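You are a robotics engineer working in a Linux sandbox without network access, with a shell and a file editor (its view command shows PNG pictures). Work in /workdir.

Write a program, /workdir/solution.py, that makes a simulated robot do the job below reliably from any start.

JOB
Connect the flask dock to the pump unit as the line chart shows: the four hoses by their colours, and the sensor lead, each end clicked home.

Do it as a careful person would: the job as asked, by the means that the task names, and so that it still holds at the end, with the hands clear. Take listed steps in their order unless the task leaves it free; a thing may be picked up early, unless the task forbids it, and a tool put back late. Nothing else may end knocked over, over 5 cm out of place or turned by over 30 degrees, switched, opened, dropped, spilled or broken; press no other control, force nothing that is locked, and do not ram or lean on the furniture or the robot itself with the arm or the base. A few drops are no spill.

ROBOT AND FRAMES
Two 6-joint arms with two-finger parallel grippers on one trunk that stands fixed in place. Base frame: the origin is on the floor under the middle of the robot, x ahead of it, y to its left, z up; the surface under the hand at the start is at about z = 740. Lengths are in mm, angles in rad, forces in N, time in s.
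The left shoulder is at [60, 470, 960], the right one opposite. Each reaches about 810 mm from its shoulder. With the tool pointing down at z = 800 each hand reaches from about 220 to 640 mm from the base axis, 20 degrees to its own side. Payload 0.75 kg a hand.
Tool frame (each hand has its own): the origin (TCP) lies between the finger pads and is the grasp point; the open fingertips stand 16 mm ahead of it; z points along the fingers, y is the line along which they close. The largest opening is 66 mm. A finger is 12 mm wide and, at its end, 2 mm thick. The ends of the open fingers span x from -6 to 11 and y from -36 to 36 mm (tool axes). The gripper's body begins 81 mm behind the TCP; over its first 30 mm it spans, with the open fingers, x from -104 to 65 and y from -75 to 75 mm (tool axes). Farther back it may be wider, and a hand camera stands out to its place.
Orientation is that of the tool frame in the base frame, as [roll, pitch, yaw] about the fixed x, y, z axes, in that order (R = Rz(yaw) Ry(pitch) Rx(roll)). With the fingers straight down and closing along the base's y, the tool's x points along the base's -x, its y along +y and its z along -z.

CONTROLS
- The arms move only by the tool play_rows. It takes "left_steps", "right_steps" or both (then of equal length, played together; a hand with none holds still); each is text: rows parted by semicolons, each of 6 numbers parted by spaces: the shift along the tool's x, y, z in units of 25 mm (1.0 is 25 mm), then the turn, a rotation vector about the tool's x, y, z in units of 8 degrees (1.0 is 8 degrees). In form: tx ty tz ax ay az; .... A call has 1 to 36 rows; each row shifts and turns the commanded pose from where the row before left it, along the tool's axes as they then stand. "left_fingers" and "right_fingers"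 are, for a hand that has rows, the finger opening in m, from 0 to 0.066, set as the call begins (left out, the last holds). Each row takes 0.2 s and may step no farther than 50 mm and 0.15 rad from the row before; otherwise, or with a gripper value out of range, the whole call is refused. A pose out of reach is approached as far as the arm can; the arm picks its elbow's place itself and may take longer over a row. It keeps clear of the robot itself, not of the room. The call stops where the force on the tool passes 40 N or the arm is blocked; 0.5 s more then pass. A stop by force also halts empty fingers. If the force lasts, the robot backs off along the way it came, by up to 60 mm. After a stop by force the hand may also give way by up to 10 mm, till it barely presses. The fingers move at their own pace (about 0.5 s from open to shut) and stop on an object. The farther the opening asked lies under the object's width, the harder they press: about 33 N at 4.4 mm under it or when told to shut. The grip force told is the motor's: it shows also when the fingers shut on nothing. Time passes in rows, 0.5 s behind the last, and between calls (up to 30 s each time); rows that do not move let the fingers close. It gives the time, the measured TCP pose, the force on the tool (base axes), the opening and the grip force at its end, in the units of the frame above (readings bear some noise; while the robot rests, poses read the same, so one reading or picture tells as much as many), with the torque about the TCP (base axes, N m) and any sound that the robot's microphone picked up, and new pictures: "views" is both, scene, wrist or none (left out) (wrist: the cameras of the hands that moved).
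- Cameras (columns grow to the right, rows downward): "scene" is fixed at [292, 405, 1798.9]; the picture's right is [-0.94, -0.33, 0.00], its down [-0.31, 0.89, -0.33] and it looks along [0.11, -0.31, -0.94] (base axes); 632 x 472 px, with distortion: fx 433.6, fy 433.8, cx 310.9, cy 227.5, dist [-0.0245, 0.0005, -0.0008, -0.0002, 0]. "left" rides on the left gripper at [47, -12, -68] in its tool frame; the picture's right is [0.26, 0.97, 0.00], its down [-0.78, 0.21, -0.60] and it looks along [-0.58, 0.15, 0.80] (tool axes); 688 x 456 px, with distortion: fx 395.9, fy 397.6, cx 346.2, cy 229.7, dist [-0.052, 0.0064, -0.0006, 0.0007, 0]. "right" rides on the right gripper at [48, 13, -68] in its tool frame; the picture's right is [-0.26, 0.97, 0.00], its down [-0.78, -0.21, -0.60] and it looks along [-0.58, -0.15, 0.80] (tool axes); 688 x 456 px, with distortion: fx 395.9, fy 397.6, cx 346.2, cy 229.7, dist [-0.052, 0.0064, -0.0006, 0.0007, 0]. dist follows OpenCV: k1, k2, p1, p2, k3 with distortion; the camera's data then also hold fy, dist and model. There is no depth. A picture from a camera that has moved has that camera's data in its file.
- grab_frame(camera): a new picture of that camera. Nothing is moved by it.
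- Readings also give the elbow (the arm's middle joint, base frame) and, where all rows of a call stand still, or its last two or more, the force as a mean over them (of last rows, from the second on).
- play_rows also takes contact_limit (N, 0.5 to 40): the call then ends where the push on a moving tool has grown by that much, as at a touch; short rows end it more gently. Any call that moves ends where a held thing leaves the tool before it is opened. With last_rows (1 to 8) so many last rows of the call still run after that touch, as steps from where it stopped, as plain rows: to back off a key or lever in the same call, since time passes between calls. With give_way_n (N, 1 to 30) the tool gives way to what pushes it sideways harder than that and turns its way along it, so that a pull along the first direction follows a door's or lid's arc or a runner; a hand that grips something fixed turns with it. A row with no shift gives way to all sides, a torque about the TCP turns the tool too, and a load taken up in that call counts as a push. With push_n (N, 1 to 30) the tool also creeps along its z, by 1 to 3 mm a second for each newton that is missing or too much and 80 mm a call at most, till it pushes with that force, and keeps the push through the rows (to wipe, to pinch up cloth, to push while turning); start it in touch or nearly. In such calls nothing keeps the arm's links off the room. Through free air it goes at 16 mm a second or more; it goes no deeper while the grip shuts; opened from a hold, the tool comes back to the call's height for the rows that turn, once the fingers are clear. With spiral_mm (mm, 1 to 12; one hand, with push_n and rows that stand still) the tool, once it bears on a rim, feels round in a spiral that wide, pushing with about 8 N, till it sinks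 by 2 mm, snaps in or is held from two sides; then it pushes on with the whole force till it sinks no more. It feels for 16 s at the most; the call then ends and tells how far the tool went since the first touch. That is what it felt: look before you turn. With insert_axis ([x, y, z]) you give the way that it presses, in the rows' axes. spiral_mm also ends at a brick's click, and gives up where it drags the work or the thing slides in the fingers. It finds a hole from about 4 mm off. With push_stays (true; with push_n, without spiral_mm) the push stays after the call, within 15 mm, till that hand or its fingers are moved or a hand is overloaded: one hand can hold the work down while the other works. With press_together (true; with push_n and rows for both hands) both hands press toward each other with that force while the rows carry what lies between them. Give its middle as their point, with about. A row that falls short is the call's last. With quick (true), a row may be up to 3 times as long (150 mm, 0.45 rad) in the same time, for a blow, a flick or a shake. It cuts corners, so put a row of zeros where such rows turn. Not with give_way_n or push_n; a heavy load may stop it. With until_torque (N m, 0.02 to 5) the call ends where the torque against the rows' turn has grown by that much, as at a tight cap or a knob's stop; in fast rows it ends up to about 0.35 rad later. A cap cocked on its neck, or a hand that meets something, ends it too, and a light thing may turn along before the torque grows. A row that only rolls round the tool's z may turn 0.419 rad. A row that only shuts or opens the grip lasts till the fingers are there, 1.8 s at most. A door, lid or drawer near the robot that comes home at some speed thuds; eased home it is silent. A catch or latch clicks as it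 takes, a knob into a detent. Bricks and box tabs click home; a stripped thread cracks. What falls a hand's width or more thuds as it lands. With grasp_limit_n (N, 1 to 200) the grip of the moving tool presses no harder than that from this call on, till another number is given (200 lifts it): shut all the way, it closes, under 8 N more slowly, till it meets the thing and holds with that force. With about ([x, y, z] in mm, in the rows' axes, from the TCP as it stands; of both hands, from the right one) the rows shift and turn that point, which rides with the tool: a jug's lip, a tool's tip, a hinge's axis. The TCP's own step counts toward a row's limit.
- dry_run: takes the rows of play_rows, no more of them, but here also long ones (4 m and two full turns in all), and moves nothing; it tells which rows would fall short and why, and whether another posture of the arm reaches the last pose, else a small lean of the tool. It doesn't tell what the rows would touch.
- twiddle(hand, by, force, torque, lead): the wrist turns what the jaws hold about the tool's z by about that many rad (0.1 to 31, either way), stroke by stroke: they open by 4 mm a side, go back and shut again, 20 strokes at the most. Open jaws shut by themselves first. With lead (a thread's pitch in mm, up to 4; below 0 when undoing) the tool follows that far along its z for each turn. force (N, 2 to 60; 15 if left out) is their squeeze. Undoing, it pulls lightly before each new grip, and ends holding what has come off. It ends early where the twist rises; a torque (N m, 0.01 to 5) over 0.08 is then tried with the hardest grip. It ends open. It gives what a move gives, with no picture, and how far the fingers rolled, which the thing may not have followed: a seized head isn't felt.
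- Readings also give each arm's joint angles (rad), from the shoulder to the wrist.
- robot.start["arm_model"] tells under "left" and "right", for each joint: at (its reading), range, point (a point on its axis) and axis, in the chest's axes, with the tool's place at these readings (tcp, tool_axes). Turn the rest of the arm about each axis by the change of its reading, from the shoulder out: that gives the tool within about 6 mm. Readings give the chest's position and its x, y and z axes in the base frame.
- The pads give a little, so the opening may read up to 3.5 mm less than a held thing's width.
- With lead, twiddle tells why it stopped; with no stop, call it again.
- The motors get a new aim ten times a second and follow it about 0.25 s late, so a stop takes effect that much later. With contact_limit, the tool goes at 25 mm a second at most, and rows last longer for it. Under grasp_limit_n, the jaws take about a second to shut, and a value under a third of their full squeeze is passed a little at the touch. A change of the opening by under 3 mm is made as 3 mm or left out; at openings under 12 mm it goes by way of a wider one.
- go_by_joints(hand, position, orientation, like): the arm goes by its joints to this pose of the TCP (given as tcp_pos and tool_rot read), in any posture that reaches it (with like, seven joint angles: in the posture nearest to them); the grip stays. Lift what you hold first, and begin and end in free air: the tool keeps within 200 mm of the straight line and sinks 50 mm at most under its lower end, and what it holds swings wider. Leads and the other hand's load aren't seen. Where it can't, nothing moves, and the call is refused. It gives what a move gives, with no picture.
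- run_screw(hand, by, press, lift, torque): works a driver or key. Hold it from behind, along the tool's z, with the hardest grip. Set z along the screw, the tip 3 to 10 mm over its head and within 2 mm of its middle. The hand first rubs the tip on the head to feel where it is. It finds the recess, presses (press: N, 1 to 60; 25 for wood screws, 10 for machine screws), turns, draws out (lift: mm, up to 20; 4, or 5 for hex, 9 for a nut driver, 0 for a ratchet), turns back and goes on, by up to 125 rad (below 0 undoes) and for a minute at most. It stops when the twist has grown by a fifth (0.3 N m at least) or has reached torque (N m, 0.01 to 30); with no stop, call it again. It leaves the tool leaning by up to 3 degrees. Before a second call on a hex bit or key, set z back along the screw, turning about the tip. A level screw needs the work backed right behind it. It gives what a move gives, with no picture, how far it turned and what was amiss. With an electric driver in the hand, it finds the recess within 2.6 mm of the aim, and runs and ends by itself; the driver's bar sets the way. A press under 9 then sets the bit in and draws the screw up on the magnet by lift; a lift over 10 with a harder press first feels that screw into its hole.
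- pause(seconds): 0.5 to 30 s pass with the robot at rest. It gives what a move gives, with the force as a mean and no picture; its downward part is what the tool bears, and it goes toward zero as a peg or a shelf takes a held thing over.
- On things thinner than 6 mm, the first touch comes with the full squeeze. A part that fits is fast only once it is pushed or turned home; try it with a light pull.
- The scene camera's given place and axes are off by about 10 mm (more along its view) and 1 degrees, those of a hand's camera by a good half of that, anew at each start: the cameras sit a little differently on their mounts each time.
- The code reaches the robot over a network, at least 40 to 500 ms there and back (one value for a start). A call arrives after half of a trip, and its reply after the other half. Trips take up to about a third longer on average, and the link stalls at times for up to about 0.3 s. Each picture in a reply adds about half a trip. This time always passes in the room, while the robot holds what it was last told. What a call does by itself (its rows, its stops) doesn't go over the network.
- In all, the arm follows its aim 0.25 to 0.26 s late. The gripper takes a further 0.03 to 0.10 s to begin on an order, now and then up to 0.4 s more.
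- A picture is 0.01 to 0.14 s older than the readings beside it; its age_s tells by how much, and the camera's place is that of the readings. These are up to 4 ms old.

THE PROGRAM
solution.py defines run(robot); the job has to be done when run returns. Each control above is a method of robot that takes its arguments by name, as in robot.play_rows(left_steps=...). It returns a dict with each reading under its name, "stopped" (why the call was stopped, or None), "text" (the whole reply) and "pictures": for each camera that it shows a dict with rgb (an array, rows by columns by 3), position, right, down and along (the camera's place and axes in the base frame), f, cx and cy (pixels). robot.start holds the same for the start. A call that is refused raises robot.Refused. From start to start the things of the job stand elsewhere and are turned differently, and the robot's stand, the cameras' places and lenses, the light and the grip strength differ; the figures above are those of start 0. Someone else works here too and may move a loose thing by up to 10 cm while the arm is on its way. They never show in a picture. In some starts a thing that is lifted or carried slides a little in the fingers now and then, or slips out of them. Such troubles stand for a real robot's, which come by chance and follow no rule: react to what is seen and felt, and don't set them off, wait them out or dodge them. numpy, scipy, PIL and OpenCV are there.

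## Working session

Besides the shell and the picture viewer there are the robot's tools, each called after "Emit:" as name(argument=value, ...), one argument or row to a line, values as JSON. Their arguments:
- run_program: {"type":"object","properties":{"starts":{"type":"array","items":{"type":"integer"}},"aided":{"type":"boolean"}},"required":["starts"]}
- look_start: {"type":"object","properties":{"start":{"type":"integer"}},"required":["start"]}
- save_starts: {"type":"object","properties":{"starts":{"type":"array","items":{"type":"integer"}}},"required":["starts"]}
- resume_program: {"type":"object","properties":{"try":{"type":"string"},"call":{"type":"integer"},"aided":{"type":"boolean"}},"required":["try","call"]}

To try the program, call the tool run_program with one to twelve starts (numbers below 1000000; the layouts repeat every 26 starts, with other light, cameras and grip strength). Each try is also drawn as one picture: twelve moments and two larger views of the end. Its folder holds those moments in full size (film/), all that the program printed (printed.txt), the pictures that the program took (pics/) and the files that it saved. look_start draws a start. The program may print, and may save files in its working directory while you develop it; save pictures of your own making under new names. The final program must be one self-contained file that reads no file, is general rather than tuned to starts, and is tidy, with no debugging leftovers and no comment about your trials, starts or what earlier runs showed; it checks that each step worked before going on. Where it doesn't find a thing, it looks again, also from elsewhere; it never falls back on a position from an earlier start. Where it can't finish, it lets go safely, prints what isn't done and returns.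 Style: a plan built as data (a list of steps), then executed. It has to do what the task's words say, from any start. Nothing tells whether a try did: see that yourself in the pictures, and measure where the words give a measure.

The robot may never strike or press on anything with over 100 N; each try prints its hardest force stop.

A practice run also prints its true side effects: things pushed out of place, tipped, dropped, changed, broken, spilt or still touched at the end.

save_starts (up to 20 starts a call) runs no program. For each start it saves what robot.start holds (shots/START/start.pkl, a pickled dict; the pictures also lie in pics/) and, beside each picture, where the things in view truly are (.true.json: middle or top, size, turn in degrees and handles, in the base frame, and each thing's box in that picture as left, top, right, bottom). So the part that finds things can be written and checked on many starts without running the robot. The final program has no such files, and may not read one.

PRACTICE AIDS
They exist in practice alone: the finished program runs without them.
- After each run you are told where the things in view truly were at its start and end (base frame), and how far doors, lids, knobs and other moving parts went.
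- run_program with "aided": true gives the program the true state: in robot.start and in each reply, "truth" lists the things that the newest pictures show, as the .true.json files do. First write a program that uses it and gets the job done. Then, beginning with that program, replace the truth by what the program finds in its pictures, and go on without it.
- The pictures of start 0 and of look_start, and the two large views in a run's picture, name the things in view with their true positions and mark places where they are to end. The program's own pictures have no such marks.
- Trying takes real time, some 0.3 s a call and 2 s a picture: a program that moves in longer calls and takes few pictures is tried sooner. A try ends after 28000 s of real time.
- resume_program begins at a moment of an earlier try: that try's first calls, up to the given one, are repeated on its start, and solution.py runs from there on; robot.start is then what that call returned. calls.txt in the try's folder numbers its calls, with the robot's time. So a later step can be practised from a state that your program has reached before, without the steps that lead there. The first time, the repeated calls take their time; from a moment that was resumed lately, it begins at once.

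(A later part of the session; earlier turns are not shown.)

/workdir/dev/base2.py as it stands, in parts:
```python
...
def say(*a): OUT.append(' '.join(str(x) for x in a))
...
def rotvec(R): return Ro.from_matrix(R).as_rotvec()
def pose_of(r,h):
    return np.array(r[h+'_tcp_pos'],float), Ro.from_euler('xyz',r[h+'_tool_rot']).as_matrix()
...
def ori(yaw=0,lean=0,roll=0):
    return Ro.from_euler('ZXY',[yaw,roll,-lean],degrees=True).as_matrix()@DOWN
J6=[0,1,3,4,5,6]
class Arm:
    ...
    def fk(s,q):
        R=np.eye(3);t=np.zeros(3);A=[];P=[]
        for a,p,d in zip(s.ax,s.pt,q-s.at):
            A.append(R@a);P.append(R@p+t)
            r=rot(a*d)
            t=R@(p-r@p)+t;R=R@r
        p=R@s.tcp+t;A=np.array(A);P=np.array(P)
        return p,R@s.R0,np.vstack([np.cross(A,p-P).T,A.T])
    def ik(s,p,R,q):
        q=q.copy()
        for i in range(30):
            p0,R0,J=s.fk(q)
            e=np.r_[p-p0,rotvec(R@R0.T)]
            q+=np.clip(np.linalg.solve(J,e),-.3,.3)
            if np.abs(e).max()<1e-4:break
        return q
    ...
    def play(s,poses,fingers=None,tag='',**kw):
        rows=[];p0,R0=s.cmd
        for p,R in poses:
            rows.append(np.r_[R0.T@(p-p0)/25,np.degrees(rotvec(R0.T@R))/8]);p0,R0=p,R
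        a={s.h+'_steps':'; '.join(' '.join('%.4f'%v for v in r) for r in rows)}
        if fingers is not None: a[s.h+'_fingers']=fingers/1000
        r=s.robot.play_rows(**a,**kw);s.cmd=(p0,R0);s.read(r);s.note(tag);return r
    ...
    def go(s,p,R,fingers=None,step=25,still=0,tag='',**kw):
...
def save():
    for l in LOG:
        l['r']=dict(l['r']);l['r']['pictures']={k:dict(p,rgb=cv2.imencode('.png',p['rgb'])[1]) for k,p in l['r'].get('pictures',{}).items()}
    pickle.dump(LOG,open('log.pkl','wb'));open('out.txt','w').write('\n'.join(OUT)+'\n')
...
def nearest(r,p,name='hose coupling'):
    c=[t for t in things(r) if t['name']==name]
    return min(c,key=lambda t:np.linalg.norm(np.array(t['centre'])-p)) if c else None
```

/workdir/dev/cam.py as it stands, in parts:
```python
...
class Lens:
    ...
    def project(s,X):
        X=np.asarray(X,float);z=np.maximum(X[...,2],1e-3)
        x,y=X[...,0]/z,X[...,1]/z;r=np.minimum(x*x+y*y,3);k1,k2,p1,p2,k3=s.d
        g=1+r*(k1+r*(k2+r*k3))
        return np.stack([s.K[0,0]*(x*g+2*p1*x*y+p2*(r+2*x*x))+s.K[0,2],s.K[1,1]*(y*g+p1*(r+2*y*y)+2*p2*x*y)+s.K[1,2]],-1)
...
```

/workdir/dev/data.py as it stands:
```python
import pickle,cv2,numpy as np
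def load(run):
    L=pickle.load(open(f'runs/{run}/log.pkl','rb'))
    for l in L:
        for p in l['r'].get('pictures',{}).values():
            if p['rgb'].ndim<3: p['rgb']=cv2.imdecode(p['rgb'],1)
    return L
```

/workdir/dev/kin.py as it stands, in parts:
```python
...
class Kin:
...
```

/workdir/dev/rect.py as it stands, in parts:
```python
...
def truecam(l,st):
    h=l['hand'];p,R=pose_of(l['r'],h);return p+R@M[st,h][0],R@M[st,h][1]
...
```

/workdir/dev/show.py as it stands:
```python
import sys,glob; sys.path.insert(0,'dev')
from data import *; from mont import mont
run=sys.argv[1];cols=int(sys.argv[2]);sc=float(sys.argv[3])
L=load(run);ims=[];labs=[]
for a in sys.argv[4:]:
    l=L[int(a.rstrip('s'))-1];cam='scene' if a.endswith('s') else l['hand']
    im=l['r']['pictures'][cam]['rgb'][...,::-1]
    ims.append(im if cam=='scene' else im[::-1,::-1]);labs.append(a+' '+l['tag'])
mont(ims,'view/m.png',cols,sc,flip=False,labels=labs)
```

View /workdir/view/m.png

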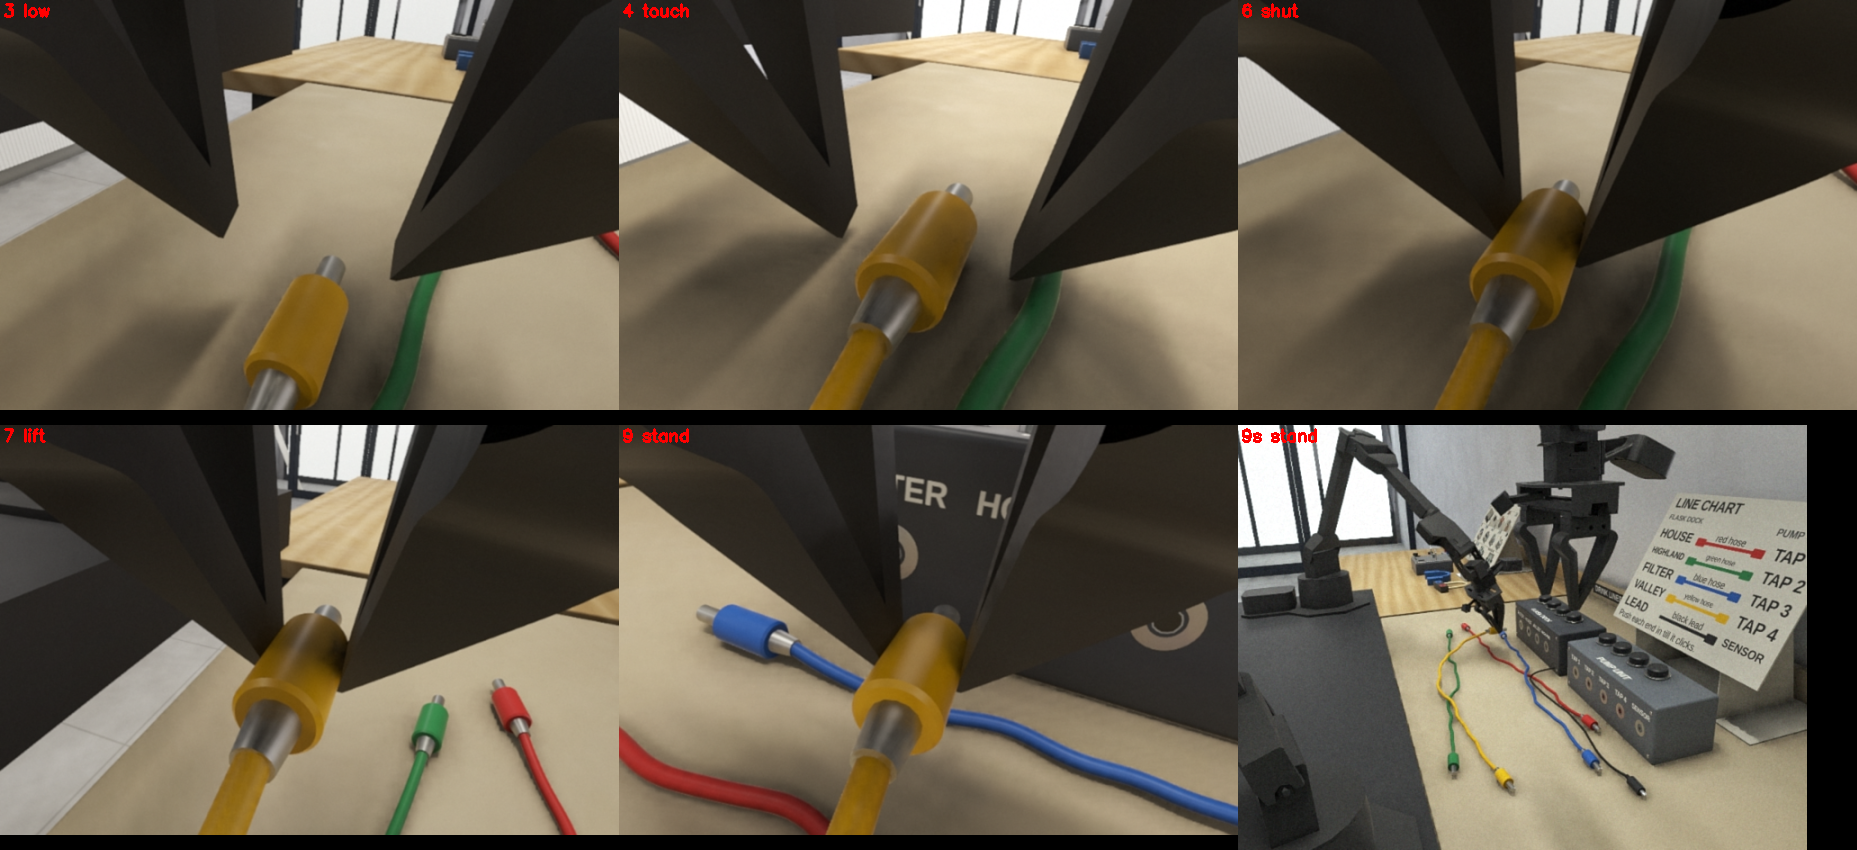

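```bash
cd /workdir; cat dev/base2.py > solution.py; cat >> solution.py <<'E'
def run(robot):
    try:
        a=Arm(robot,'left');b=Arm(robot,'right')
        b.go([330,-400,1050],ori(0))
        c=np.array([301,256,748.]);R=ori(88,21)
        g=np.array([1,0,12.])
        a.go(c+[0,0,80]-R@g,R,fingers=30,tag='hover')
        a.go(c+[0,0,25]-R@g,R,tag='low')
        a.go(c+[0,0,0]-R@g,R,step=5,tag='touch')
        a.play([a.cmd]*5,fingers=0,views='wrist',tag='shut');say(nearest(a.r,c))
        a.go(a.p+[0,0,80],R,tag='lift')
        R=ori(0,21)
        a.go([420,204,830],R,tag='carry')
        a.go([440,204,795],R,views='wrist',tag='stand');t=nearest(a.r,a.p);say(t)
        for k in range(2):
            a.go(a.p+np.array([478,177,782])-t['centre'],R,step=10,views='wrist',tag='flat');t=nearest(a.r,a.p);say(t)
        for k in range(12):
            a.play([(a.cmd[0]+[3,0,0],a.cmd[1])]+[(a.cmd[0]+[3,0,0],a.cmd[1])]*2,tag='push')
            say('   mean',a.r['left_mean force'],a.r['left_moment'])
        a.play([a.cmd],views='wrist',tag='pushed');t=nearest(a.r,a.p);say(t)
        a.play([(a.cmd[0]-[36,0,0],a.cmd[1])],tag='unload')
        a.go(a.p-[15,0,0],R,views='wrist',tag='back');t=nearest(a.r,a.p);say(t)
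        for k in range(2):
            a.go(a.p+np.array([475,204,782])-t['centre'],R,step=10,views='wrist',tag='front');t=nearest(a.r,a.p);say(t)
    finally: save()
E
```

```text
(no output)
```

Emit:
run_program(
  starts=[1],
  aided=true,
)

```text
start 1: the program ran to its end; ended at 51 s after 27 calls; force stops 1, the hardest at 40 N; side effects: line valley a is still touched; picture: runs/008_start1/film.png
truly, at the start (base frame, mm): red hose middle [439.0, 114.0, 743.0]; hose coupling middle [401.0, 408.0, 748.0], turned 6.0 degrees; hose coupling middle [479.0, -180.0, 748.0], turned 4.0 degrees; green hose middle [296.0, 80.0, 743.0]; hose coupling middle [349.0, 372.0, 748.0], turned 177.0 degrees; hose coupling middle [238.0, -211.0, 748.0], turned -46.0 degrees; blue hose middle [448.0, 17.0, 745.0]; hose coupling middle [476.0, 312.0, 748.0], turned 177.0 degrees; hose coupling middle [430.0, -278.0, 748.0], turned -1.0 degrees; yellow hose middle [297.0, -40.0, 745.0]; hose coupling middle [301.0, 256.0, 748.0], turned 178.0 degrees; hose coupling middle [300.0, -337.0, 748.0], turned 0.0 degrees; sensor lead middle [460.0, -118.0, 744.0]; sensor plug middle [460.0, -352.0, 747.0], turned -180.0 degrees
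truly, at the end (base frame, mm): red hose middle [439.0, 114.0, 743.0]; hose coupling middle [401.0, 408.0, 748.0], turned 6.0 degrees; hose coupling middle [479.0, -180.0, 748.0], turned 4.0 degrees; green hose middle [296.0, 80.0, 743.0]; hose coupling middle [349.0, 372.0, 748.0], turned 169.0 degrees; hose coupling middle [238.0, -211.0, 748.0], turned -11.0 degrees; blue hose middle [448.0, 17.0, 745.0]; hose coupling middle [476.0, 312.0, 748.0], turned 177.0 degrees; hose coupling middle [430.0, -278.0, 748.0], turned -1.0 degrees; yellow hose middle [302.0, -5.0, 752.0]; hose coupling middle [458.0, 201.0, 777.0], turned 89.0 degrees; hose coupling middle [293.0, -290.0, 749.0], turned 12.0 degrees; sensor lead middle [460.0, -118.0, 744.0]; sensor plug middle [460.0, -352.0, 747.0], turned -180.0 degrees; line chart middle [772.0, -113.0, 918.0], turned -89.0 degrees
```

```bash
cd /workdir; d=$(ls -d runs/* | tail -1); cat $d/out.txt | sed "s/'name': 'hose coupling', //; s/'size': \[17.0, 17.0, 54.0\], //"; python3 dev/show.py $(basename $d) 3 0.9 10 23 27
```

```text
1  t 2.9 p [ 328.3 -399.5 1049.8] cmd-p [-1.1 -2.2  3.3] lag [ 1 17 -5  8  5  3] F [5.4, 1.3, 0.9] op 65.9 0.1  
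     miss [-1.7  0.5 -0.2] [ 0.4  0.1 -0. ]
2 hover t 7.5 p [299.9 253.5 837.5] cmd-p [-1.5  4.5 -6.8] lag [  2 -16  -9   7   6  -8] F [1.1, -0.8, 2.4] op 30.0 0.0  
     miss [-1.   0.9 -2.1] [0.2 0.5 0.1]
3 low t 9.2 p [301.1 253.4 783.9] cmd-p [-3.3  5.  -6.9] lag [  0 -17 -10   6   6  -5] F [0.5, -1.6, 1.5] op 30.0 0.0  
     miss [ 0.2  0.8 -0.7] [0.1 0.1 0.2]
4 touch t 11.2 p [300.8 254.4 759.1] cmd-p [-3.9  3.8 -6.6] lag [ -3 -17  -8   5   7  -3] F [-0.1, -1.1, 1.5] op 30.0 0.0  
     miss [-0.1  1.8 -0.5] [0.2 0.1 0.3]
5 shut t 13.2 p [300.4 254.4 758.1] cmd-p [-3.5  3.8 -5.6] lag [ -3 -15  -7   5   4  -2] F [-0.9, 0.5, 5.4] op 15.4 32.8  
{'centre': [299.0, 257.0, 748.0], 'yaw': -178.0, 'tilt': 90, 'foot_top_z': [738.0, 759.0]}
6 lift t 15.3 p [300.6 251.  839.6] cmd-p [ 3.2 -2.1  9. ] lag [ 0 22  7  4 -9  1] F [-1.5, 0.7, -4.1] op 15.4 33.2  
     miss [ 0.2 -3.4  1.5] [-0.7 -0.2 -0.3]
7 carry t 19.9 p [419.1 204.  827.2] cmd-p [ 2.6 -0.  -3.4] lag [  5 -12   7  -2   6  12] F [-3.6, 3.3, 1.4] op 15.2 33.2  
     miss [-0.9  0.  -2.8] [0.3 0.2 0.2]
8 stand t 21.5 p [439.  203.3 793.1] cmd-p [ 3.5  1.5 -3. ] lag [  7 -10   2  15  13  -7] F [-4.1, 2.8, 1.9] op 15.2 32.6  
     miss [-1.  -0.7 -1.9] [0.3 0.4 0. ]
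{'centre': [439.0, 211.0, 781.0], 'yaw': 106.0, 'tilt': 87, 'foot_top_z': [769.0, 792.0]}
9 flat t 23.9 p [478.6 171.3 792.4] cmd-p [ 1.5  1.5 -3.3] lag [  1 -10   5  12  -1  -4] F [-5.6, 4.7, 1.5] op 15.2 33.2  
     miss [ 0.6  2.  -1.7] [ 0.1  0.3 -0.1]
{'centre': [478.0, 179.0, 780.0], 'yaw': 107.0, 'tilt': 87, 'foot_top_z': [769.0, 792.0]}
10 flat t 25.3 p [479.7 169.4 795.5] cmd-p [ 4.9 -4.2 17.7] lag [-2 32  2 11  1 -4] F [0.5, 0.9, -3.5] op 15.2 32.8  
     miss [1.1 0.1 1.1] [ 0.  -0.2  0.1]
{'centre': [480.0, 178.0, 783.0], 'yaw': 105.0, 'tilt': 88, 'foot_top_z': [772.0, 794.0]}
11 push t 26.8 p [482.8 167.3 798.9] cmd-p [ 4.8 -2.1 14.3] lag [ 2 26  2  6  2  4] F [-0.6, 1.7, -3.3] op 15.2 33.1  
   mean [-1.13, 1.05, -3.29] [-0.1, -0.13, -0.03]
12 push t 28.2 p [483.  166.  800.6] cmd-p [ 7.6 -0.8 12.6] lag [ 6 20  4 13  8  3] F [-6.3, 3.1, -2.9] op 15.2 33.1  
   mean [-6.65, 2.51, -3.07] [-0.07, -0.06, -0.07]
13 push t 29.7 p [482.9 165.3 802.1] cmd-p [10.7 -0.1 11.1] lag [11 13 11 18 12  4] F [-13.7, 5.1, -1.8] op 15.2 32.7  
   mean [-12.45, 4.71, -2.52] [-0.05, 0.01, -0.06]
14 push t 31.1 p [483.3 164.3 803.6] cmd-p [13.3  0.9  9.6] lag [14  7 14 24 18  3] F [-18.2, 7.6, -2.2] op 15.2 32.9  
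   mean [-17.95, 7.6, -2.65] [-0.06, 0.09, 0.0]
15 push t 32.6 p [483.5 163.9 803.8] cmd-p [16.1  1.3  9.4] lag [19  3 21 24 20  9] F [-23.7, 10.8, 0.4] op 15.2 32.9  
   mean [-22.52, 10.45, 0.54] [-0.02, 0.09, 0.08]
16 push t 34.0 p [483.7 162.7 803.5] cmd-p [18.9  2.5  9.7] lag [23  2 21 29 27 10] F [-28.5, 11.7, 2.7] op 15.2 33.0  
   mean [-28.38, 12.38, 3.11] [0.01, 0.05, 0.1]
17 push t 35.5 p [484.2 161.9 802.9] cmd-p [21.4  3.3 10.3] lag [27  1 23 33 33 11] F [-33.3, 12.2, 4.8] op 15.2 33.2  
   mean [-32.87, 12.78, 5.49] [0.04, 0.07, 0.09]
18 push t 36.9 p [484.9 161.2 801.1] cmd-p [23.7  4.  12.1] lag [30  3 26 34 33 12] F [-35.5, 14.8, 5.7] op 15.4 32.9  
   mean [-34.93, 14.28, 5.35] [0.02, 0.04, 0.13]
19 push t 38.5 p [485.  159.1 799.6] cmd-p [26.6  6.1 13.6] lag [36  5 25 39 39 14] F [0.4, -2.3, 0.9] op 15.4 33.0 stopped in row 3 (left hand): the force on the tool passed its limit at 40 N (the readings are from after the stop); the commanded pose is now the measured one {'stops so far': '1, the hardest at 40 N', 'stopped in row 3 (left hand)': 'the force on the tool passed its limit at 40 N (the readings are from after the stop); the commanded pose is now the measured one'}
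   mean [-35.73, 14.85, 4.41] [0.02, 0.06, 0.02]
20 push t 40.0 p [485.  159.2 799.6] cmd-p [29.6  6.  13.6] lag [39 -2 39 35 34 21] F [-4.2, 3.6, 0.9] op 15.4 32.7  {'stops so far': '1, the hardest at 40 N'}
   mean [-4.66, 2.85, 0.11] [-0.07, -0.01, 0.01]
21 push t 41.4 p [485.3 158.6 800.2] cmd-p [32.3  6.6 13. ] lag [43 -6 44 36 38 22] F [-11.3, 5.7, 0.5] op 15.4 32.5  {'stops so far': '1, the hardest at 40 N'}
   mean [-11.16, 6.43, 0.47] [-0.11, -0.06, -0.03]
22 push t 43.0 p [485.5 157.8 799.6] cmd-p [35.1  7.4 13.6] lag [47 -8 48 37 41 26] F [-16.0, 7.6, 2.1] op 15.4 32.4  {'stops so far': '1, the hardest at 40 N'}
   mean [-15.66, 7.32, 2.59] [-0.03, -0.03, -0.01]
23 pushed t 44.0 p [485.5 157.7 799.5] cmd-p [35.1  7.5 13.7] lag [47 -7 47 39 42 25] F [-14.9, 7.1, 2.3] op 15.4 33.0  {'stops so far': '1, the hardest at 40 N'}
{'centre': [483.0, 165.0, 787.0], 'yaw': 92.0, 'tilt': 91, 'foot_top_z': [777.0, 798.0]}
24 unload t 45.2 p [459.3 163.2 790.2] cmd-p [25.3  2.  23. ] lag [31 32 10 46 47  3] F [4.9, -3.7, -3.3] op 15.4 32.9  {'stops so far': '1, the hardest at 40 N'}
25 back t 46.5 p [418.2 161.2 783.2] cmd-p [26.9  1.  19.2] lag [ 33  27   9  68  51 -14] F [4.2, -4.3, -3.8] op 15.4 33.4  {'stops so far': '1, the hardest at 40 N'}
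     miss [-26.1  -2.   -7. ] [1.3 3.5 0.4]
{'centre': [416.0, 169.0, 771.0], 'yaw': 96.0, 'tilt': 90, 'foot_top_z': [761.0, 782.0]}
26 front t 49.1 p [453.9 193.2 785.3] cmd-p [29.3  5.2  5.1] lag [ 42 -15  34  46  51   9] F [-4.0, 3.4, 1.1] op 15.4 32.7  {'stops so far': '1, the hardest at 40 N'}
     miss [-23.3  -3.   -8.9] [1.2 3.2 0.5]
{'centre': [452.0, 200.0, 773.0], 'yaw': 95.0, 'tilt': 90, 'foot_top_z': [763.0, 783.0]}
27 front t 50.9 p [459.9 193.6 790.1] cmd-p [32.8  2.4 24.8] lag [40 23 35 51 41  4] F [0.4, -0.7, -2.4] op 15.4 33.1  {'stops so far': '1, the hardest at 40 N'}
     miss [-17.   -3.6  -4.2] [0.6 2.1 0. ]
{'centre': [458.0, 201.0, 777.0], 'yaw': 89.0, 'tilt': 91, 'foot_top_z': [767.0, 788.0]}
```

View /workdir/view/m.png

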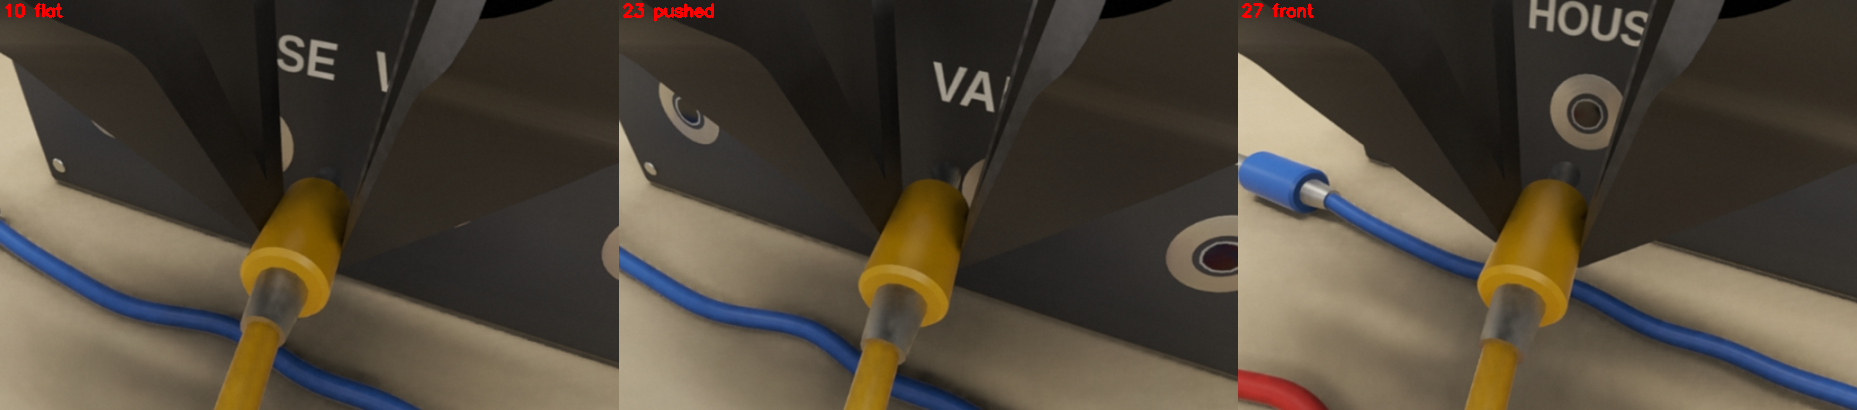

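```bash
cd /workdir; python3 - <<'E'
import sys; sys.path.insert(0,'dev')
from data import *; from kin import *
np.set_printoptions(precision=2,suppress=True,linewidth=200)
L=load('008_start1'); s=pickle.load(open('shots/1/start.pkl','rb'));K=Kin(s,'left');h='left'
E=[];T=[]
for l in L[8:18]:
    r=l['r'];qr=np.array(r[h+'_joint angles'])[J6];p,R=pose_of(r,h)
    q=K.ik(p,R,qr);qc=K.ik(*l['cmd'],qr);J=K.fk(q)[2]
    F=np.array(r.get('left_mean force',r['left_ft_force']))
    tau=J.T@np.r_[F/1000,r[h+'_moment']];E.append(q-qc);T.append(tau)
    print((q-qc)*1e3,tau,(q-K.at)*1e3)
E=np.array(E);T=np.array(T)
print([np.polyfit(E[3:,j],T[3:,j],1) for j in range(6)])
print(J.T@np.r_[-.001,0,0,0,0,0])
# free-air: stuck shoulder slope
for run in('005_start1','005_start2'):
  L=pickle.load(open(f'runs/{run}/log.pkl','rb'))
  for h in('left','right'):
    K=Kin(L[0]['r'],h);E=[];T=[]
    for l in L[1:]:
        if l['hand']!=h or l['tag']=='away':continue
        r=l['r'];qr=np.array(r[h+'_joint angles'])[J6];p,R=pose_of(r,h)
        q=K.ik(p,R,qr);qc=K.ik(*l['cmd'],qr);J=K.fk(q)[2]
        E.append(q-qc);T.append(J.T@np.r_[np.array(r[h+'_ft_force'])/1000,r[h+'_moment']])
    E=np.array(E);T=np.array(T)
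    print(h);print(np.linalg.lstsq(np.c_[E,np.ones(len(E))],T,rcond=None)[0].T.round(0)[:,:6].tolist(),T.std(0))
E
```

```text
[ 1.32 -9.91  4.7  12.37 -1.02 -3.63] [-0.27  0.32  2.17  0.2   1.16  0.03] [-192.87  349.56  322.63 -388.91 -925.93   87.66]
[-2.14 31.96  2.46 10.86  0.66 -3.8 ] [-0.51  1.66  0.92  0.05  0.06  0.04] [-188.93  346.55  318.04 -398.72 -922.66  100.33]
[ 1.95 26.03  1.51  5.97  1.8   4.08] [-0.07  1.79  1.37  0.14  0.26  0.01] [-189.1   346.68  305.57 -399.23 -917.86   99.5 ]
[ 6.49 20.02  4.3  13.13  8.42  2.85] [ 1.03  2.56  3.26  0.56  1.11 -0.04] [-188.79  346.79  296.7  -387.72 -907.5    89.61]
[10.69 12.54 11.12 17.61 12.05  4.08] [ 1.86  3.26  5.29  0.98  2.12 -0.04] [-188.77  345.5   291.74 -378.91 -900.03   82.25]
[14.37  6.83 14.3  24.24 17.86  2.78] [2.27 4.31 7.57 1.39 3.26 0.02] [-189.23  346.03  283.02 -367.97 -890.29   72.41]
[18.6   2.55 20.72 23.84 20.32  9.47] [2.39 3.5  8.58 1.55 4.15 0.08] [-189.1   348.06  277.41 -364.09 -883.82   70.61]
[23.11  1.71 21.46 29.09 27.47  9.74] [3.38 3.05 9.85 1.86 5.03 0.09] [-188.65  353.59  265.97 -354.58 -872.55   62.46]
[26.77  1.11 23.29 32.59 32.6  10.89] [ 4.62  2.43 10.48  2.19  5.55  0.07] [-189.01  359.42  255.5  -346.84 -863.21   55.24]
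[30.02  2.55 26.36 34.18 33.4  11.94] [ 4.59  2.93 11.42  2.3   6.04  0.12] [-189.75  367.36  246.14 -341.05 -858.11   47.99]
[array([155.16,  -0.01]), array([-10.  ,   3.22]), array([371.91,   1.61]), array([81.96, -0.5 ]), array([183.94,  -0.1 ]), array([14.42, -0.06])]
[0.31 0.12 0.27 0.1  0.11 0.  ]
left
[[48.0, 8.0, -15.0, -13.0, -2.0, -7.0], [11.0, 30.0, 73.0, 20.0, -11.0, 3.0], [-11.0, -24.0, 157.0, 47.0, 17.0, 33.0], [11.0, -0.0, 13.0, 0.0, 4.0, -0.0], [-12.0, -23.0, 74.0, 25.0, 30.0, 17.0], [0.0, -0.0, 1.0, 3.0, 2.0, 0.0]] [0.35 0.71 1.33 0.13 0.65 0.03]
right
[[57.0, 10.0, -17.0, 11.0, -5.0, -20.0], [-19.0, 30.0, 84.0, -11.0, 5.0, -1.0], [-52.0, -25.0, 151.0, -18.0, 15.0, 22.0], [9.0, 1.0, 13.0, 8.0, -0.0, -1.0], [-26.0, -26.0, 76.0, -13.0, 24.0, 12.0], [3.0, 0.0, -1.0, 3.0, 0.0, 1.0]] [0.4  0.75 1.52 0.12 0.85 0.03]
left
[[51.0, 8.0, -27.0, -5.0, -18.0, -10.0], [-8.0, 30.0, 71.0, 15.0, -11.0, 8.0], [-20.0, -19.0, 166.0, 41.0, 15.0, 14.0], [9.0, 0.0, 11.0, 5.0, -2.0, -1.0], [-18.0, -21.0, 79.0, 20.0, 31.0, 9.0], [-2.0, 0.0, -0.0, 4.0, 1.0, 2.0]] [0.34 0.71 1.43 0.11 0.7  0.03]
right
[[62.0, 9.0, -19.0, 13.0, -23.0, -8.0], [-16.0, 31.0, 87.0, -35.0, 19.0, -2.0], [-26.0, -21.0, 172.0, -65.0, 60.0, -14.0], [8.0, 1.0, 16.0, 9.0, 2.0, 2.0], [-18.0, -24.0, 85.0, -24.0, 45.0, -6.0], [-3.0, 0.0, -0.0, 6.0, 1.0, 3.0]] [0.36 0.73 1.47 0.13 0.83 0.03]
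```

```bash
cd /workdir; cat dev/base2.py > solution.py; cat >> solution.py <<'E'
def run(robot):
    try:
        a=Arm(robot,'left');b=Arm(robot,'right')
        b.go([330,-400,1050],ori(0))
        c=np.array([301,256,748.]);R=ori(88,21)
        g=np.array([1,0,12.])
        a.go(c+[0,0,80]-R@g,R,fingers=30,tag='hover')
        a.go(c+[0,0,25]-R@g,R,tag='low')
        a.go(c+[0,0,0]-R@g,R,step=5,tag='touch')
        a.play([a.cmd]*5,fingers=0,tag='shut')
        a.go(a.p+[0,0,80],R,tag='lift')
        R=ori(0,21)
        a.go([420,150,830],R,tag='carry')
        a.go([440,144,795],R,views='wrist',tag='stand');t=nearest(a.r,a.p);say(t)
        for x in (465,472,478):
            a.go(a.p+np.array([x,150,782])-t['centre'],R,step=10,views='wrist',tag='front');t=nearest(a.r,a.p);say(t)
        for k in range(16):
            a.play([(a.cmd[0]+[2,0,0],a.cmd[1])]*2,tag='push',views='wrist' if k%3==2 else 'none')
            if k%3==2: say(nearest(a.r,a.p))
            if a.r['left_ft_force'][0]<-30:break
        a.play([a.cmd],views='wrist',tag='pushed');t=nearest(a.r,a.p);say(t)
    finally: save()
E
```

```text
(no output)
```

Emit:
run_program(
  starts=[1],
  aided=true,
)

```text
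start 1: the program ran to its end; ended at 44 s after 25 calls; force stops 0; side effects: line valley a is still touched; picture: runs/009_start1/film.png
truly, at the start (base frame, mm): red hose middle [439.0, 114.0, 743.0]; hose coupling middle [401.0, 408.0, 748.0], turned 6.0 degrees; hose coupling middle [479.0, -180.0, 748.0], turned 4.0 degrees; green hose middle [296.0, 80.0, 743.0]; hose coupling middle [349.0, 372.0, 748.0], turned 177.0 degrees; hose coupling middle [238.0, -211.0, 748.0], turned -46.0 degrees; blue hose middle [448.0, 17.0, 745.0]; hose coupling middle [476.0, 312.0, 748.0], turned 177.0 degrees; hose coupling middle [430.0, -278.0, 748.0], turned -1.0 degrees; yellow hose middle [297.0, -40.0, 745.0]; hose coupling middle [301.0, 256.0, 748.0], turned 178.0 degrees; hose coupling middle [300.0, -337.0, 748.0], turned 0.0 degrees; sensor lead middle [460.0, -118.0, 744.0]; sensor plug middle [460.0, -352.0, 747.0], turned -180.0 degrees
truly, at the end (base frame, mm): red hose middle [439.0, 114.0, 743.0]; hose coupling middle [401.0, 408.0, 748.0], turned 6.0 degrees; hose coupling middle [479.0, -180.0, 748.0], turned 4.0 degrees; green hose middle [296.0, 80.0, 743.0]; hose coupling middle [349.0, 372.0, 748.0], turned 169.0 degrees; hose coupling middle [238.0, -211.0, 748.0], turned -11.0 degrees; blue hose middle [448.0, 17.0, 745.0]; hose coupling middle [476.0, 312.0, 748.0], turned 177.0 degrees; hose coupling middle [430.0, -278.0, 748.0], turned -1.0 degrees; yellow hose middle [323.0, -54.0, 750.0]; hose coupling middle [483.0, 143.0, 773.0], turned 108.0 degrees; hose coupling middle [300.0, -339.0, 749.0], turned 5.0 degrees; sensor lead middle [460.0, -118.0, 744.0]; sensor plug middle [460.0, -352.0, 747.0], turned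 -180.0 degrees; line chart middle [772.0, -113.0, 918.0], turned -89.0 degrees
```

```bash
cd /workdir; d=$(ls -d runs/* | tail -1); tail -n +14 $d/out.txt | sed "s/'name': 'hose coupling', //; s/'size': \[17.0, 17.0, 54.0\], //"; python3 dev/show.py $(basename $d) 3 0.9 11 17 20
```

```text
8 stand t 21.5 p [438.4 143.6 793.3] cmd-p [ 3.5  0.7 -3.7] lag [  5 -13   8   7   6   0] F [-3.3, 3.9, 1.9] op 15.2 32.7  
     miss [-1.6 -0.4 -1.7] [-0.1  0.2  0.3]
{'centre': [439.0, 152.0, 781.0], 'yaw': 107.0, 'tilt': 87, 'foot_top_z': [770.0, 792.0]}
9 front t 23.3 p [463.4 142.  792.7] cmd-p [ 2.2  1.7 -3.7] lag [  5 -14  14  -3 -11  13] F [-3.8, 4.0, 0.2] op 15.2 32.3  
     miss [-1.   0.4 -1.6] [-0.1 -0.   0.1]
{'centre': [464.0, 150.0, 780.0], 'yaw': 106.0, 'tilt': 87, 'foot_top_z': [769.0, 792.0]}
10 front t 24.6 p [471.3 142.  793.6] cmd-p [ 1.7  2.  -3.5] lag [  4 -12  10   0  -9  12] F [-4.3, 3.6, 1.2] op 15.2 33.3  
     miss [-0.1  0.  -1.1] [-0.1  0.1  0.2]
{'centre': [471.0, 150.0, 781.0], 'yaw': 107.0, 'tilt': 87, 'foot_top_z': [770.0, 793.0]}
11 front t 26.1 p [477.9 142.  794. ] cmd-p [ 2.1  2.  -3.5] lag [  3 -11   7   7  -4  -4] F [-4.0, 4.2, 1.2] op 15.2 33.2  
     miss [-0.4  0.  -0.6] [ 0.2  0.3 -0.4]
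{'centre': [478.0, 150.0, 782.0], 'yaw': 107.0, 'tilt': 87, 'foot_top_z': [770.0, 793.0]}
12 push t 27.5 p [480.4 142.1 794.5] cmd-p [ 1.6  1.9 -4. ] lag [  3 -11   6   8  -3  -6] F [-4.6, 3.7, 1.0] op 15.2 33.5  
13 push t 28.8 p [482.2 141.4 794.7] cmd-p [ 1.8  2.6 -4.2] lag [  4 -11   5   8  -2  -7] F [-5.5, 4.5, 1.0] op 15.2 32.4  
14 push t 30.0 p [483.  141.5 793.7] cmd-p [ 3.   2.5 -3.2] lag [  5 -11   8   8  -3  -5] F [-6.5, 4.0, 1.6] op 15.2 33.0  
{'centre': [483.0, 149.0, 781.0], 'yaw': 107.0, 'tilt': 87, 'foot_top_z': [770.0, 793.0]}
15 push t 31.4 p [483.2 141.5 793.7] cmd-p [ 4.8  2.5 -3.2] lag [  7 -12   9  12   3  -4] F [-8.5, 5.7, 1.6] op 15.2 32.9  
16 push t 32.6 p [483.5 141.6 793. ] cmd-p [ 6.5  2.4 -2.5] lag [  9 -12  11  15   7  -2] F [-9.6, 5.5, 3.4] op 15.2 33.2  
17 push t 33.9 p [483.6 140.2 791.4] cmd-p [ 8.4  3.8 -0.9] lag [ 11 -10  12  21   5  -3] F [-15.8, 6.6, 3.6] op 15.2 33.2  
{'centre': [483.0, 148.0, 779.0], 'yaw': 111.0, 'tilt': 86, 'foot_top_z': [767.0, 791.0]}
18 push t 35.3 p [483.7 139.8 791. ] cmd-p [10.3  4.2 -0.5] lag [ 14 -12  16  21   6   1] F [-17.2, 6.7, 3.7] op 15.2 33.1  
19 push t 36.5 p [484.1 138.9 789.8] cmd-p [11.9  5.1  0.7] lag [17 -9 15 25  9 -1] F [-19.9, 8.4, 5.5] op 15.2 32.7  
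20 push t 37.6 p [483.9 138.4 789. ] cmd-p [14.1  5.6  1.5] lag [19 -9 17 29 13 -4] F [-20.7, 8.6, 5.2] op 15.2 33.4  
{'centre': [483.0, 145.0, 777.0], 'yaw': 112.0, 'tilt': 86, 'foot_top_z': [765.0, 789.0]}
21 push t 39.0 p [484.1 137.7 788.4] cmd-p [15.9  6.3  2.1] lag [ 23 -10  21  28  11   0] F [-23.6, 9.2, 5.8] op 15.2 33.1  
22 push t 40.3 p [484.4 137.1 787.3] cmd-p [17.6  6.9  3.2] lag [25 -8 19 33 18  0] F [-26.1, 10.1, 5.7] op 15.2 33.4  
23 push t 41.5 p [484.5 136.8 786.9] cmd-p [19.5  7.2  3.6] lag [ 28 -10  23  33  18   2] F [-28.0, 9.8, 6.0] op 15.2 33.0  
{'centre': [483.0, 144.0, 775.0], 'yaw': 114.0, 'tilt': 85, 'foot_top_z': [763.0, 787.0]}
24 push t 42.8 p [484.7 136.  785.5] cmd-p [21.3  8.   5. ] lag [31 -8 25 34 18  3] F [-30.1, 10.4, 6.8] op 15.2 33.5  
25 pushed t 43.8 p [484.7 135.8 785.2] cmd-p [21.3  8.2  5.3] lag [30 -7 23 37 19  0] F [-27.6, 9.0, 5.3] op 15.2 33.1  
{'centre': [483.0, 143.0, 773.0], 'yaw': 108.0, 'tilt': 87, 'foot_top_z': [762.0, 785.0]}
```

View /workdir/view/m.png

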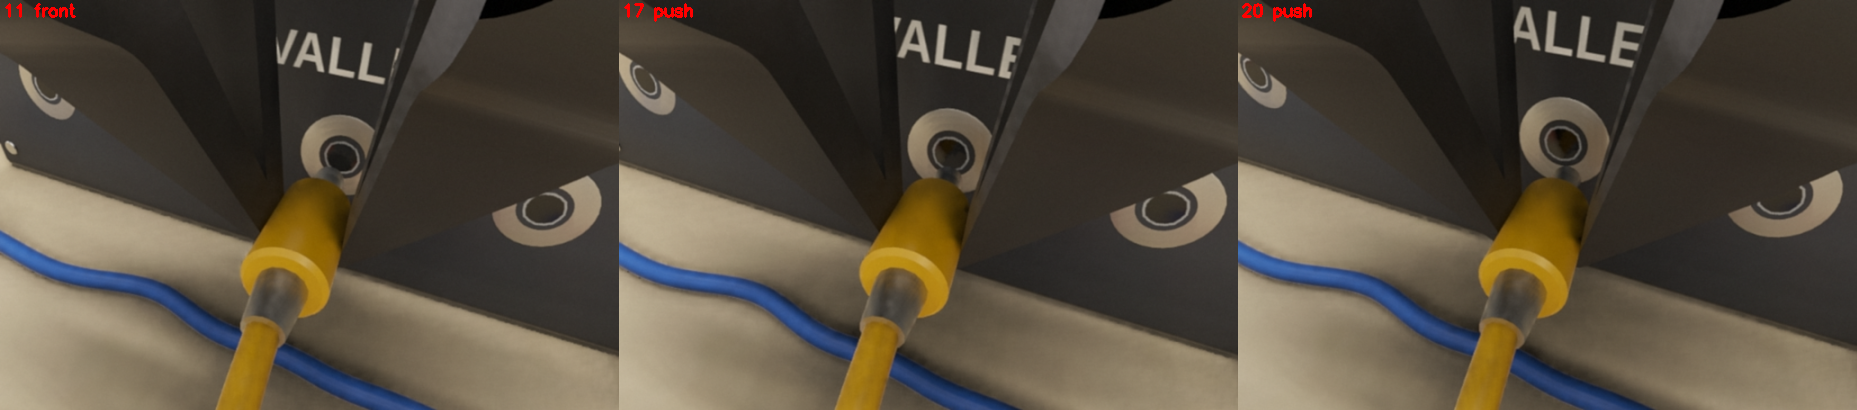

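```bash
cd /workdir; python3 - <<'E'
import sys; sys.path.insert(0,'dev')
from data import *
def crop(im,cx,cy,w,h,f,gam=1):
    im=im[::-1,::-1,::-1];c=cv2.getRectSubPix(np.ascontiguousarray(im),(w,h),(cx,cy))
    c=(255*(c/255.)**gam).astype(np.uint8)
    return cv2.resize(c,None,fx=f,fy=f,interpolation=cv2.INTER_CUBIC)
L=load('004_start0');im=[l for l in L if l['tag']=='near'][1]['r']['pictures']['left']['rgb']
a=crop(im,245,155,120,120,5)
L=load('009_start1');b=crop(L[10]['r']['pictures']['left']['rgb'],340,270,300,300,2,.6)
ims=[]
for st in range(8):
    L=load(f'006_start{st}')
    for l in L[1:]:
        if l['hand']=='right' and l['r']['pictures']:
            T=l['r']['truth'];T=T['things'] if isinstance(T,dict) else T
            for t in T:
                if t['name']=='sensor plug':
                    bx=t.get('box'); 
                    if bx is None: bx=t.get('boxes',{}).get('right')
                    if bx is None: print(t); raise SystemExit
                    ims.append((max(bx[2]-bx[0],bx[3]-bx[1]),st,l['tag'],l['r']['pictures']['right']['rgb'],bx))
ims.sort(key=lambda t:-t[0]);print([(i[0],i[1],i[2]) for i in ims[:10]])
cs=[crop(i[3],687-(i[4][0]+i[4][2])/2,455-(i[4][1]+i[4][3])/2,120,120,5,.7) for i in ims[:4]]
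cv2.imwrite('view/m.png',np.vstack([np.hstack([a,b,cs[0]]),np.hstack(cs[1:])]))
E
```

```text
{'name': 'sensor plug', 'centre': [503.0, -301.0, 747.0], 'size': [14.0, 14.0, 48.0], 'yaw': -174.0, 'tilt': 90, 'foot_top_z': [740.0, 754.0]}
```

```bash
cd /workdir; python3 - <<'E'
import sys; sys.path.insert(0,'dev')
from rect import *
def crop(im,cx,cy,w,h,f,gam=1):
    im=im[::-1,::-1,::-1];c=cv2.getRectSubPix(np.ascontiguousarray(im),(w,h),(float(cx),float(cy)))
    c=(255*(c/255.)**gam).astype(np.uint8)
    return cv2.resize(c,None,fx=f,fy=f,interpolation=cv2.INTER_CUBIC)
L=load('004_start0');im=[l for l in L if l['tag']=='near'][1]['r']['pictures']['left']['rgb']
a=crop(im,245,155,120,120,5)
L=load('009_start1');b=crop(L[10]['r']['pictures']['left']['rgb'],340,270,300,300,2,.6)
ims=[]
for st in range(8):
    L=load(f'006_start{st}')
    for l in L[1:]:
        if l['hand']=='right' and l['r']['pictures']:
            T=l['r']['truth'];T=T['things'] if isinstance(T,dict) else T
            for t in T:
                if t['name']=='sensor plug':
                    c,C=truecam(l,st);p=l['r']['pictures']['right'];X=(np.array(t['centre'])-c)@C;u=Lens(p).project(X)
                    if 40<u[0]<650 and 40<u[1]<300: ims.append((X[2],st,l['tag'],p['rgb'],u))
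ims.sort(key=lambda t:t[0]);print([(int(i[0]),i[1],i[2]) for i in ims[:10]])
cs=[crop(i[3],687-i[4][0],455-i[4][1],120,120,5,.7) for i in ims[:4]]
cv2.imwrite('view/m.png',np.vstack([np.hstack([a,b,cs[0]]),np.hstack(cs[1:])]))
E
```

```text
[(167, 3, 'near'), (178, 4, 'near'), (178, 3, 'near'), (187, 4, 'near'), (196, 2, 'near'), (196, 1, 'near'), (200, 0, 'near'), (219, 5, 'near'), (225, 6, 'near'), (237, 6, 'near')]
```

View /workdir/view/m.png

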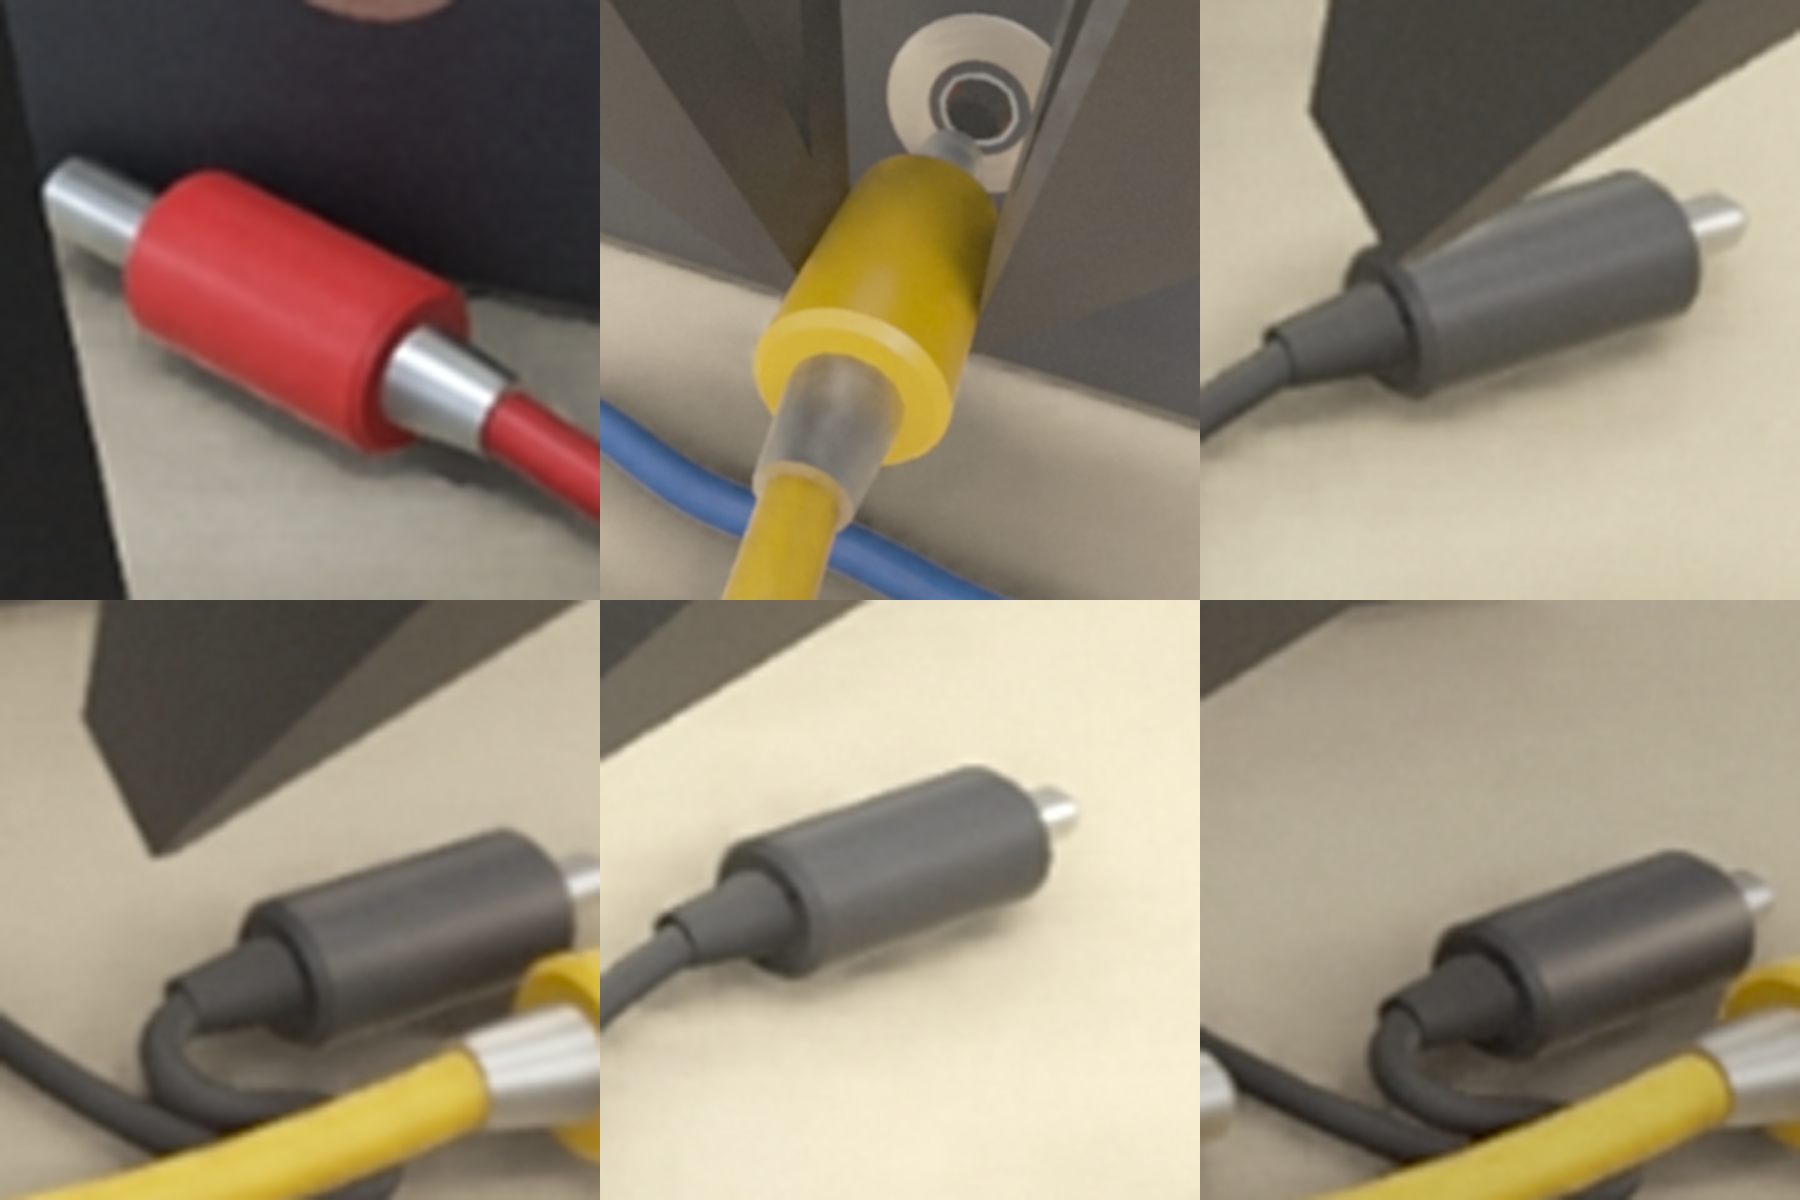

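```bash
cd /workdir; python3 -c "
import pickle
for i in (3,5,10,1,13):
    p=pickle.load(open(f'shots/{i}/start.pkl','rb'))['pictures']['scene'];print(i,p['position'],p['along'])"
cat dev/base2.py > solution.py; cat >> solution.py <<'E'
def run(robot):
    try:
        a=Arm(robot,'left');b=Arm(robot,'right')
        s=robot.start['pictures']['scene'];c=np.array(s['position']);d=np.array(s['along'])
        a.go([330,400,1050],ori(0))
        p=c+d*330
        for yaw in (0,-90,90):
            R=ori(yaw+np.degrees(np.arctan2(d[1],d[0]))-90,0)
            b.go(p-[0,0,30],R,fingers=24,views='scene',tag='y%d'%yaw)
        for h,p,yaw in (('left',[225,497,758],90),('left',[217,393,758],90),('left',[218,306,758],90),('left',[349,578,758],90),('right',[250,-390,758],-90),('right',[222,-201,758],-90),('right',[230,-470,758],-90),('right',[372,-17,758],-90),('right',[490,-50,758],-90)):
            arm=a if h=='left' else b
            for lean,roll in ((23,0),(23,15),(23,-15)):
                R=ori(yaw,lean,roll);p0,R0=arm.cmd
                row=np.r_[R0.T@(np.array(p)-p0)/25,np.degrees(rotvec(R0.T@R))/8]
                r=robot.dry_run(**{h+'_steps':' '.join('%.3f'%v for v in row)});say(h,p,lean,roll,r['text'][:170],np.round(arm.ik(np.array(p,float),R,arm.q),2).tolist())
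    finally: save()
E
```

```text
3 [ 180.  -731.5 1218.6] [ 0.2139  0.8739 -0.4364]
5 [ 218.1 -710.8 1235.9] [ 0.1815  0.878  -0.4429]
10 [ 215.6 -761.7 1250.5] [ 0.1478  0.88   -0.4513]
1 [ 142.9 -825.9 1162.5] [ 0.3023  0.8889 -0.3441]
13 [ 124.2 -685.6 1299.8] [ 0.2332  0.8276 -0.5106]
```

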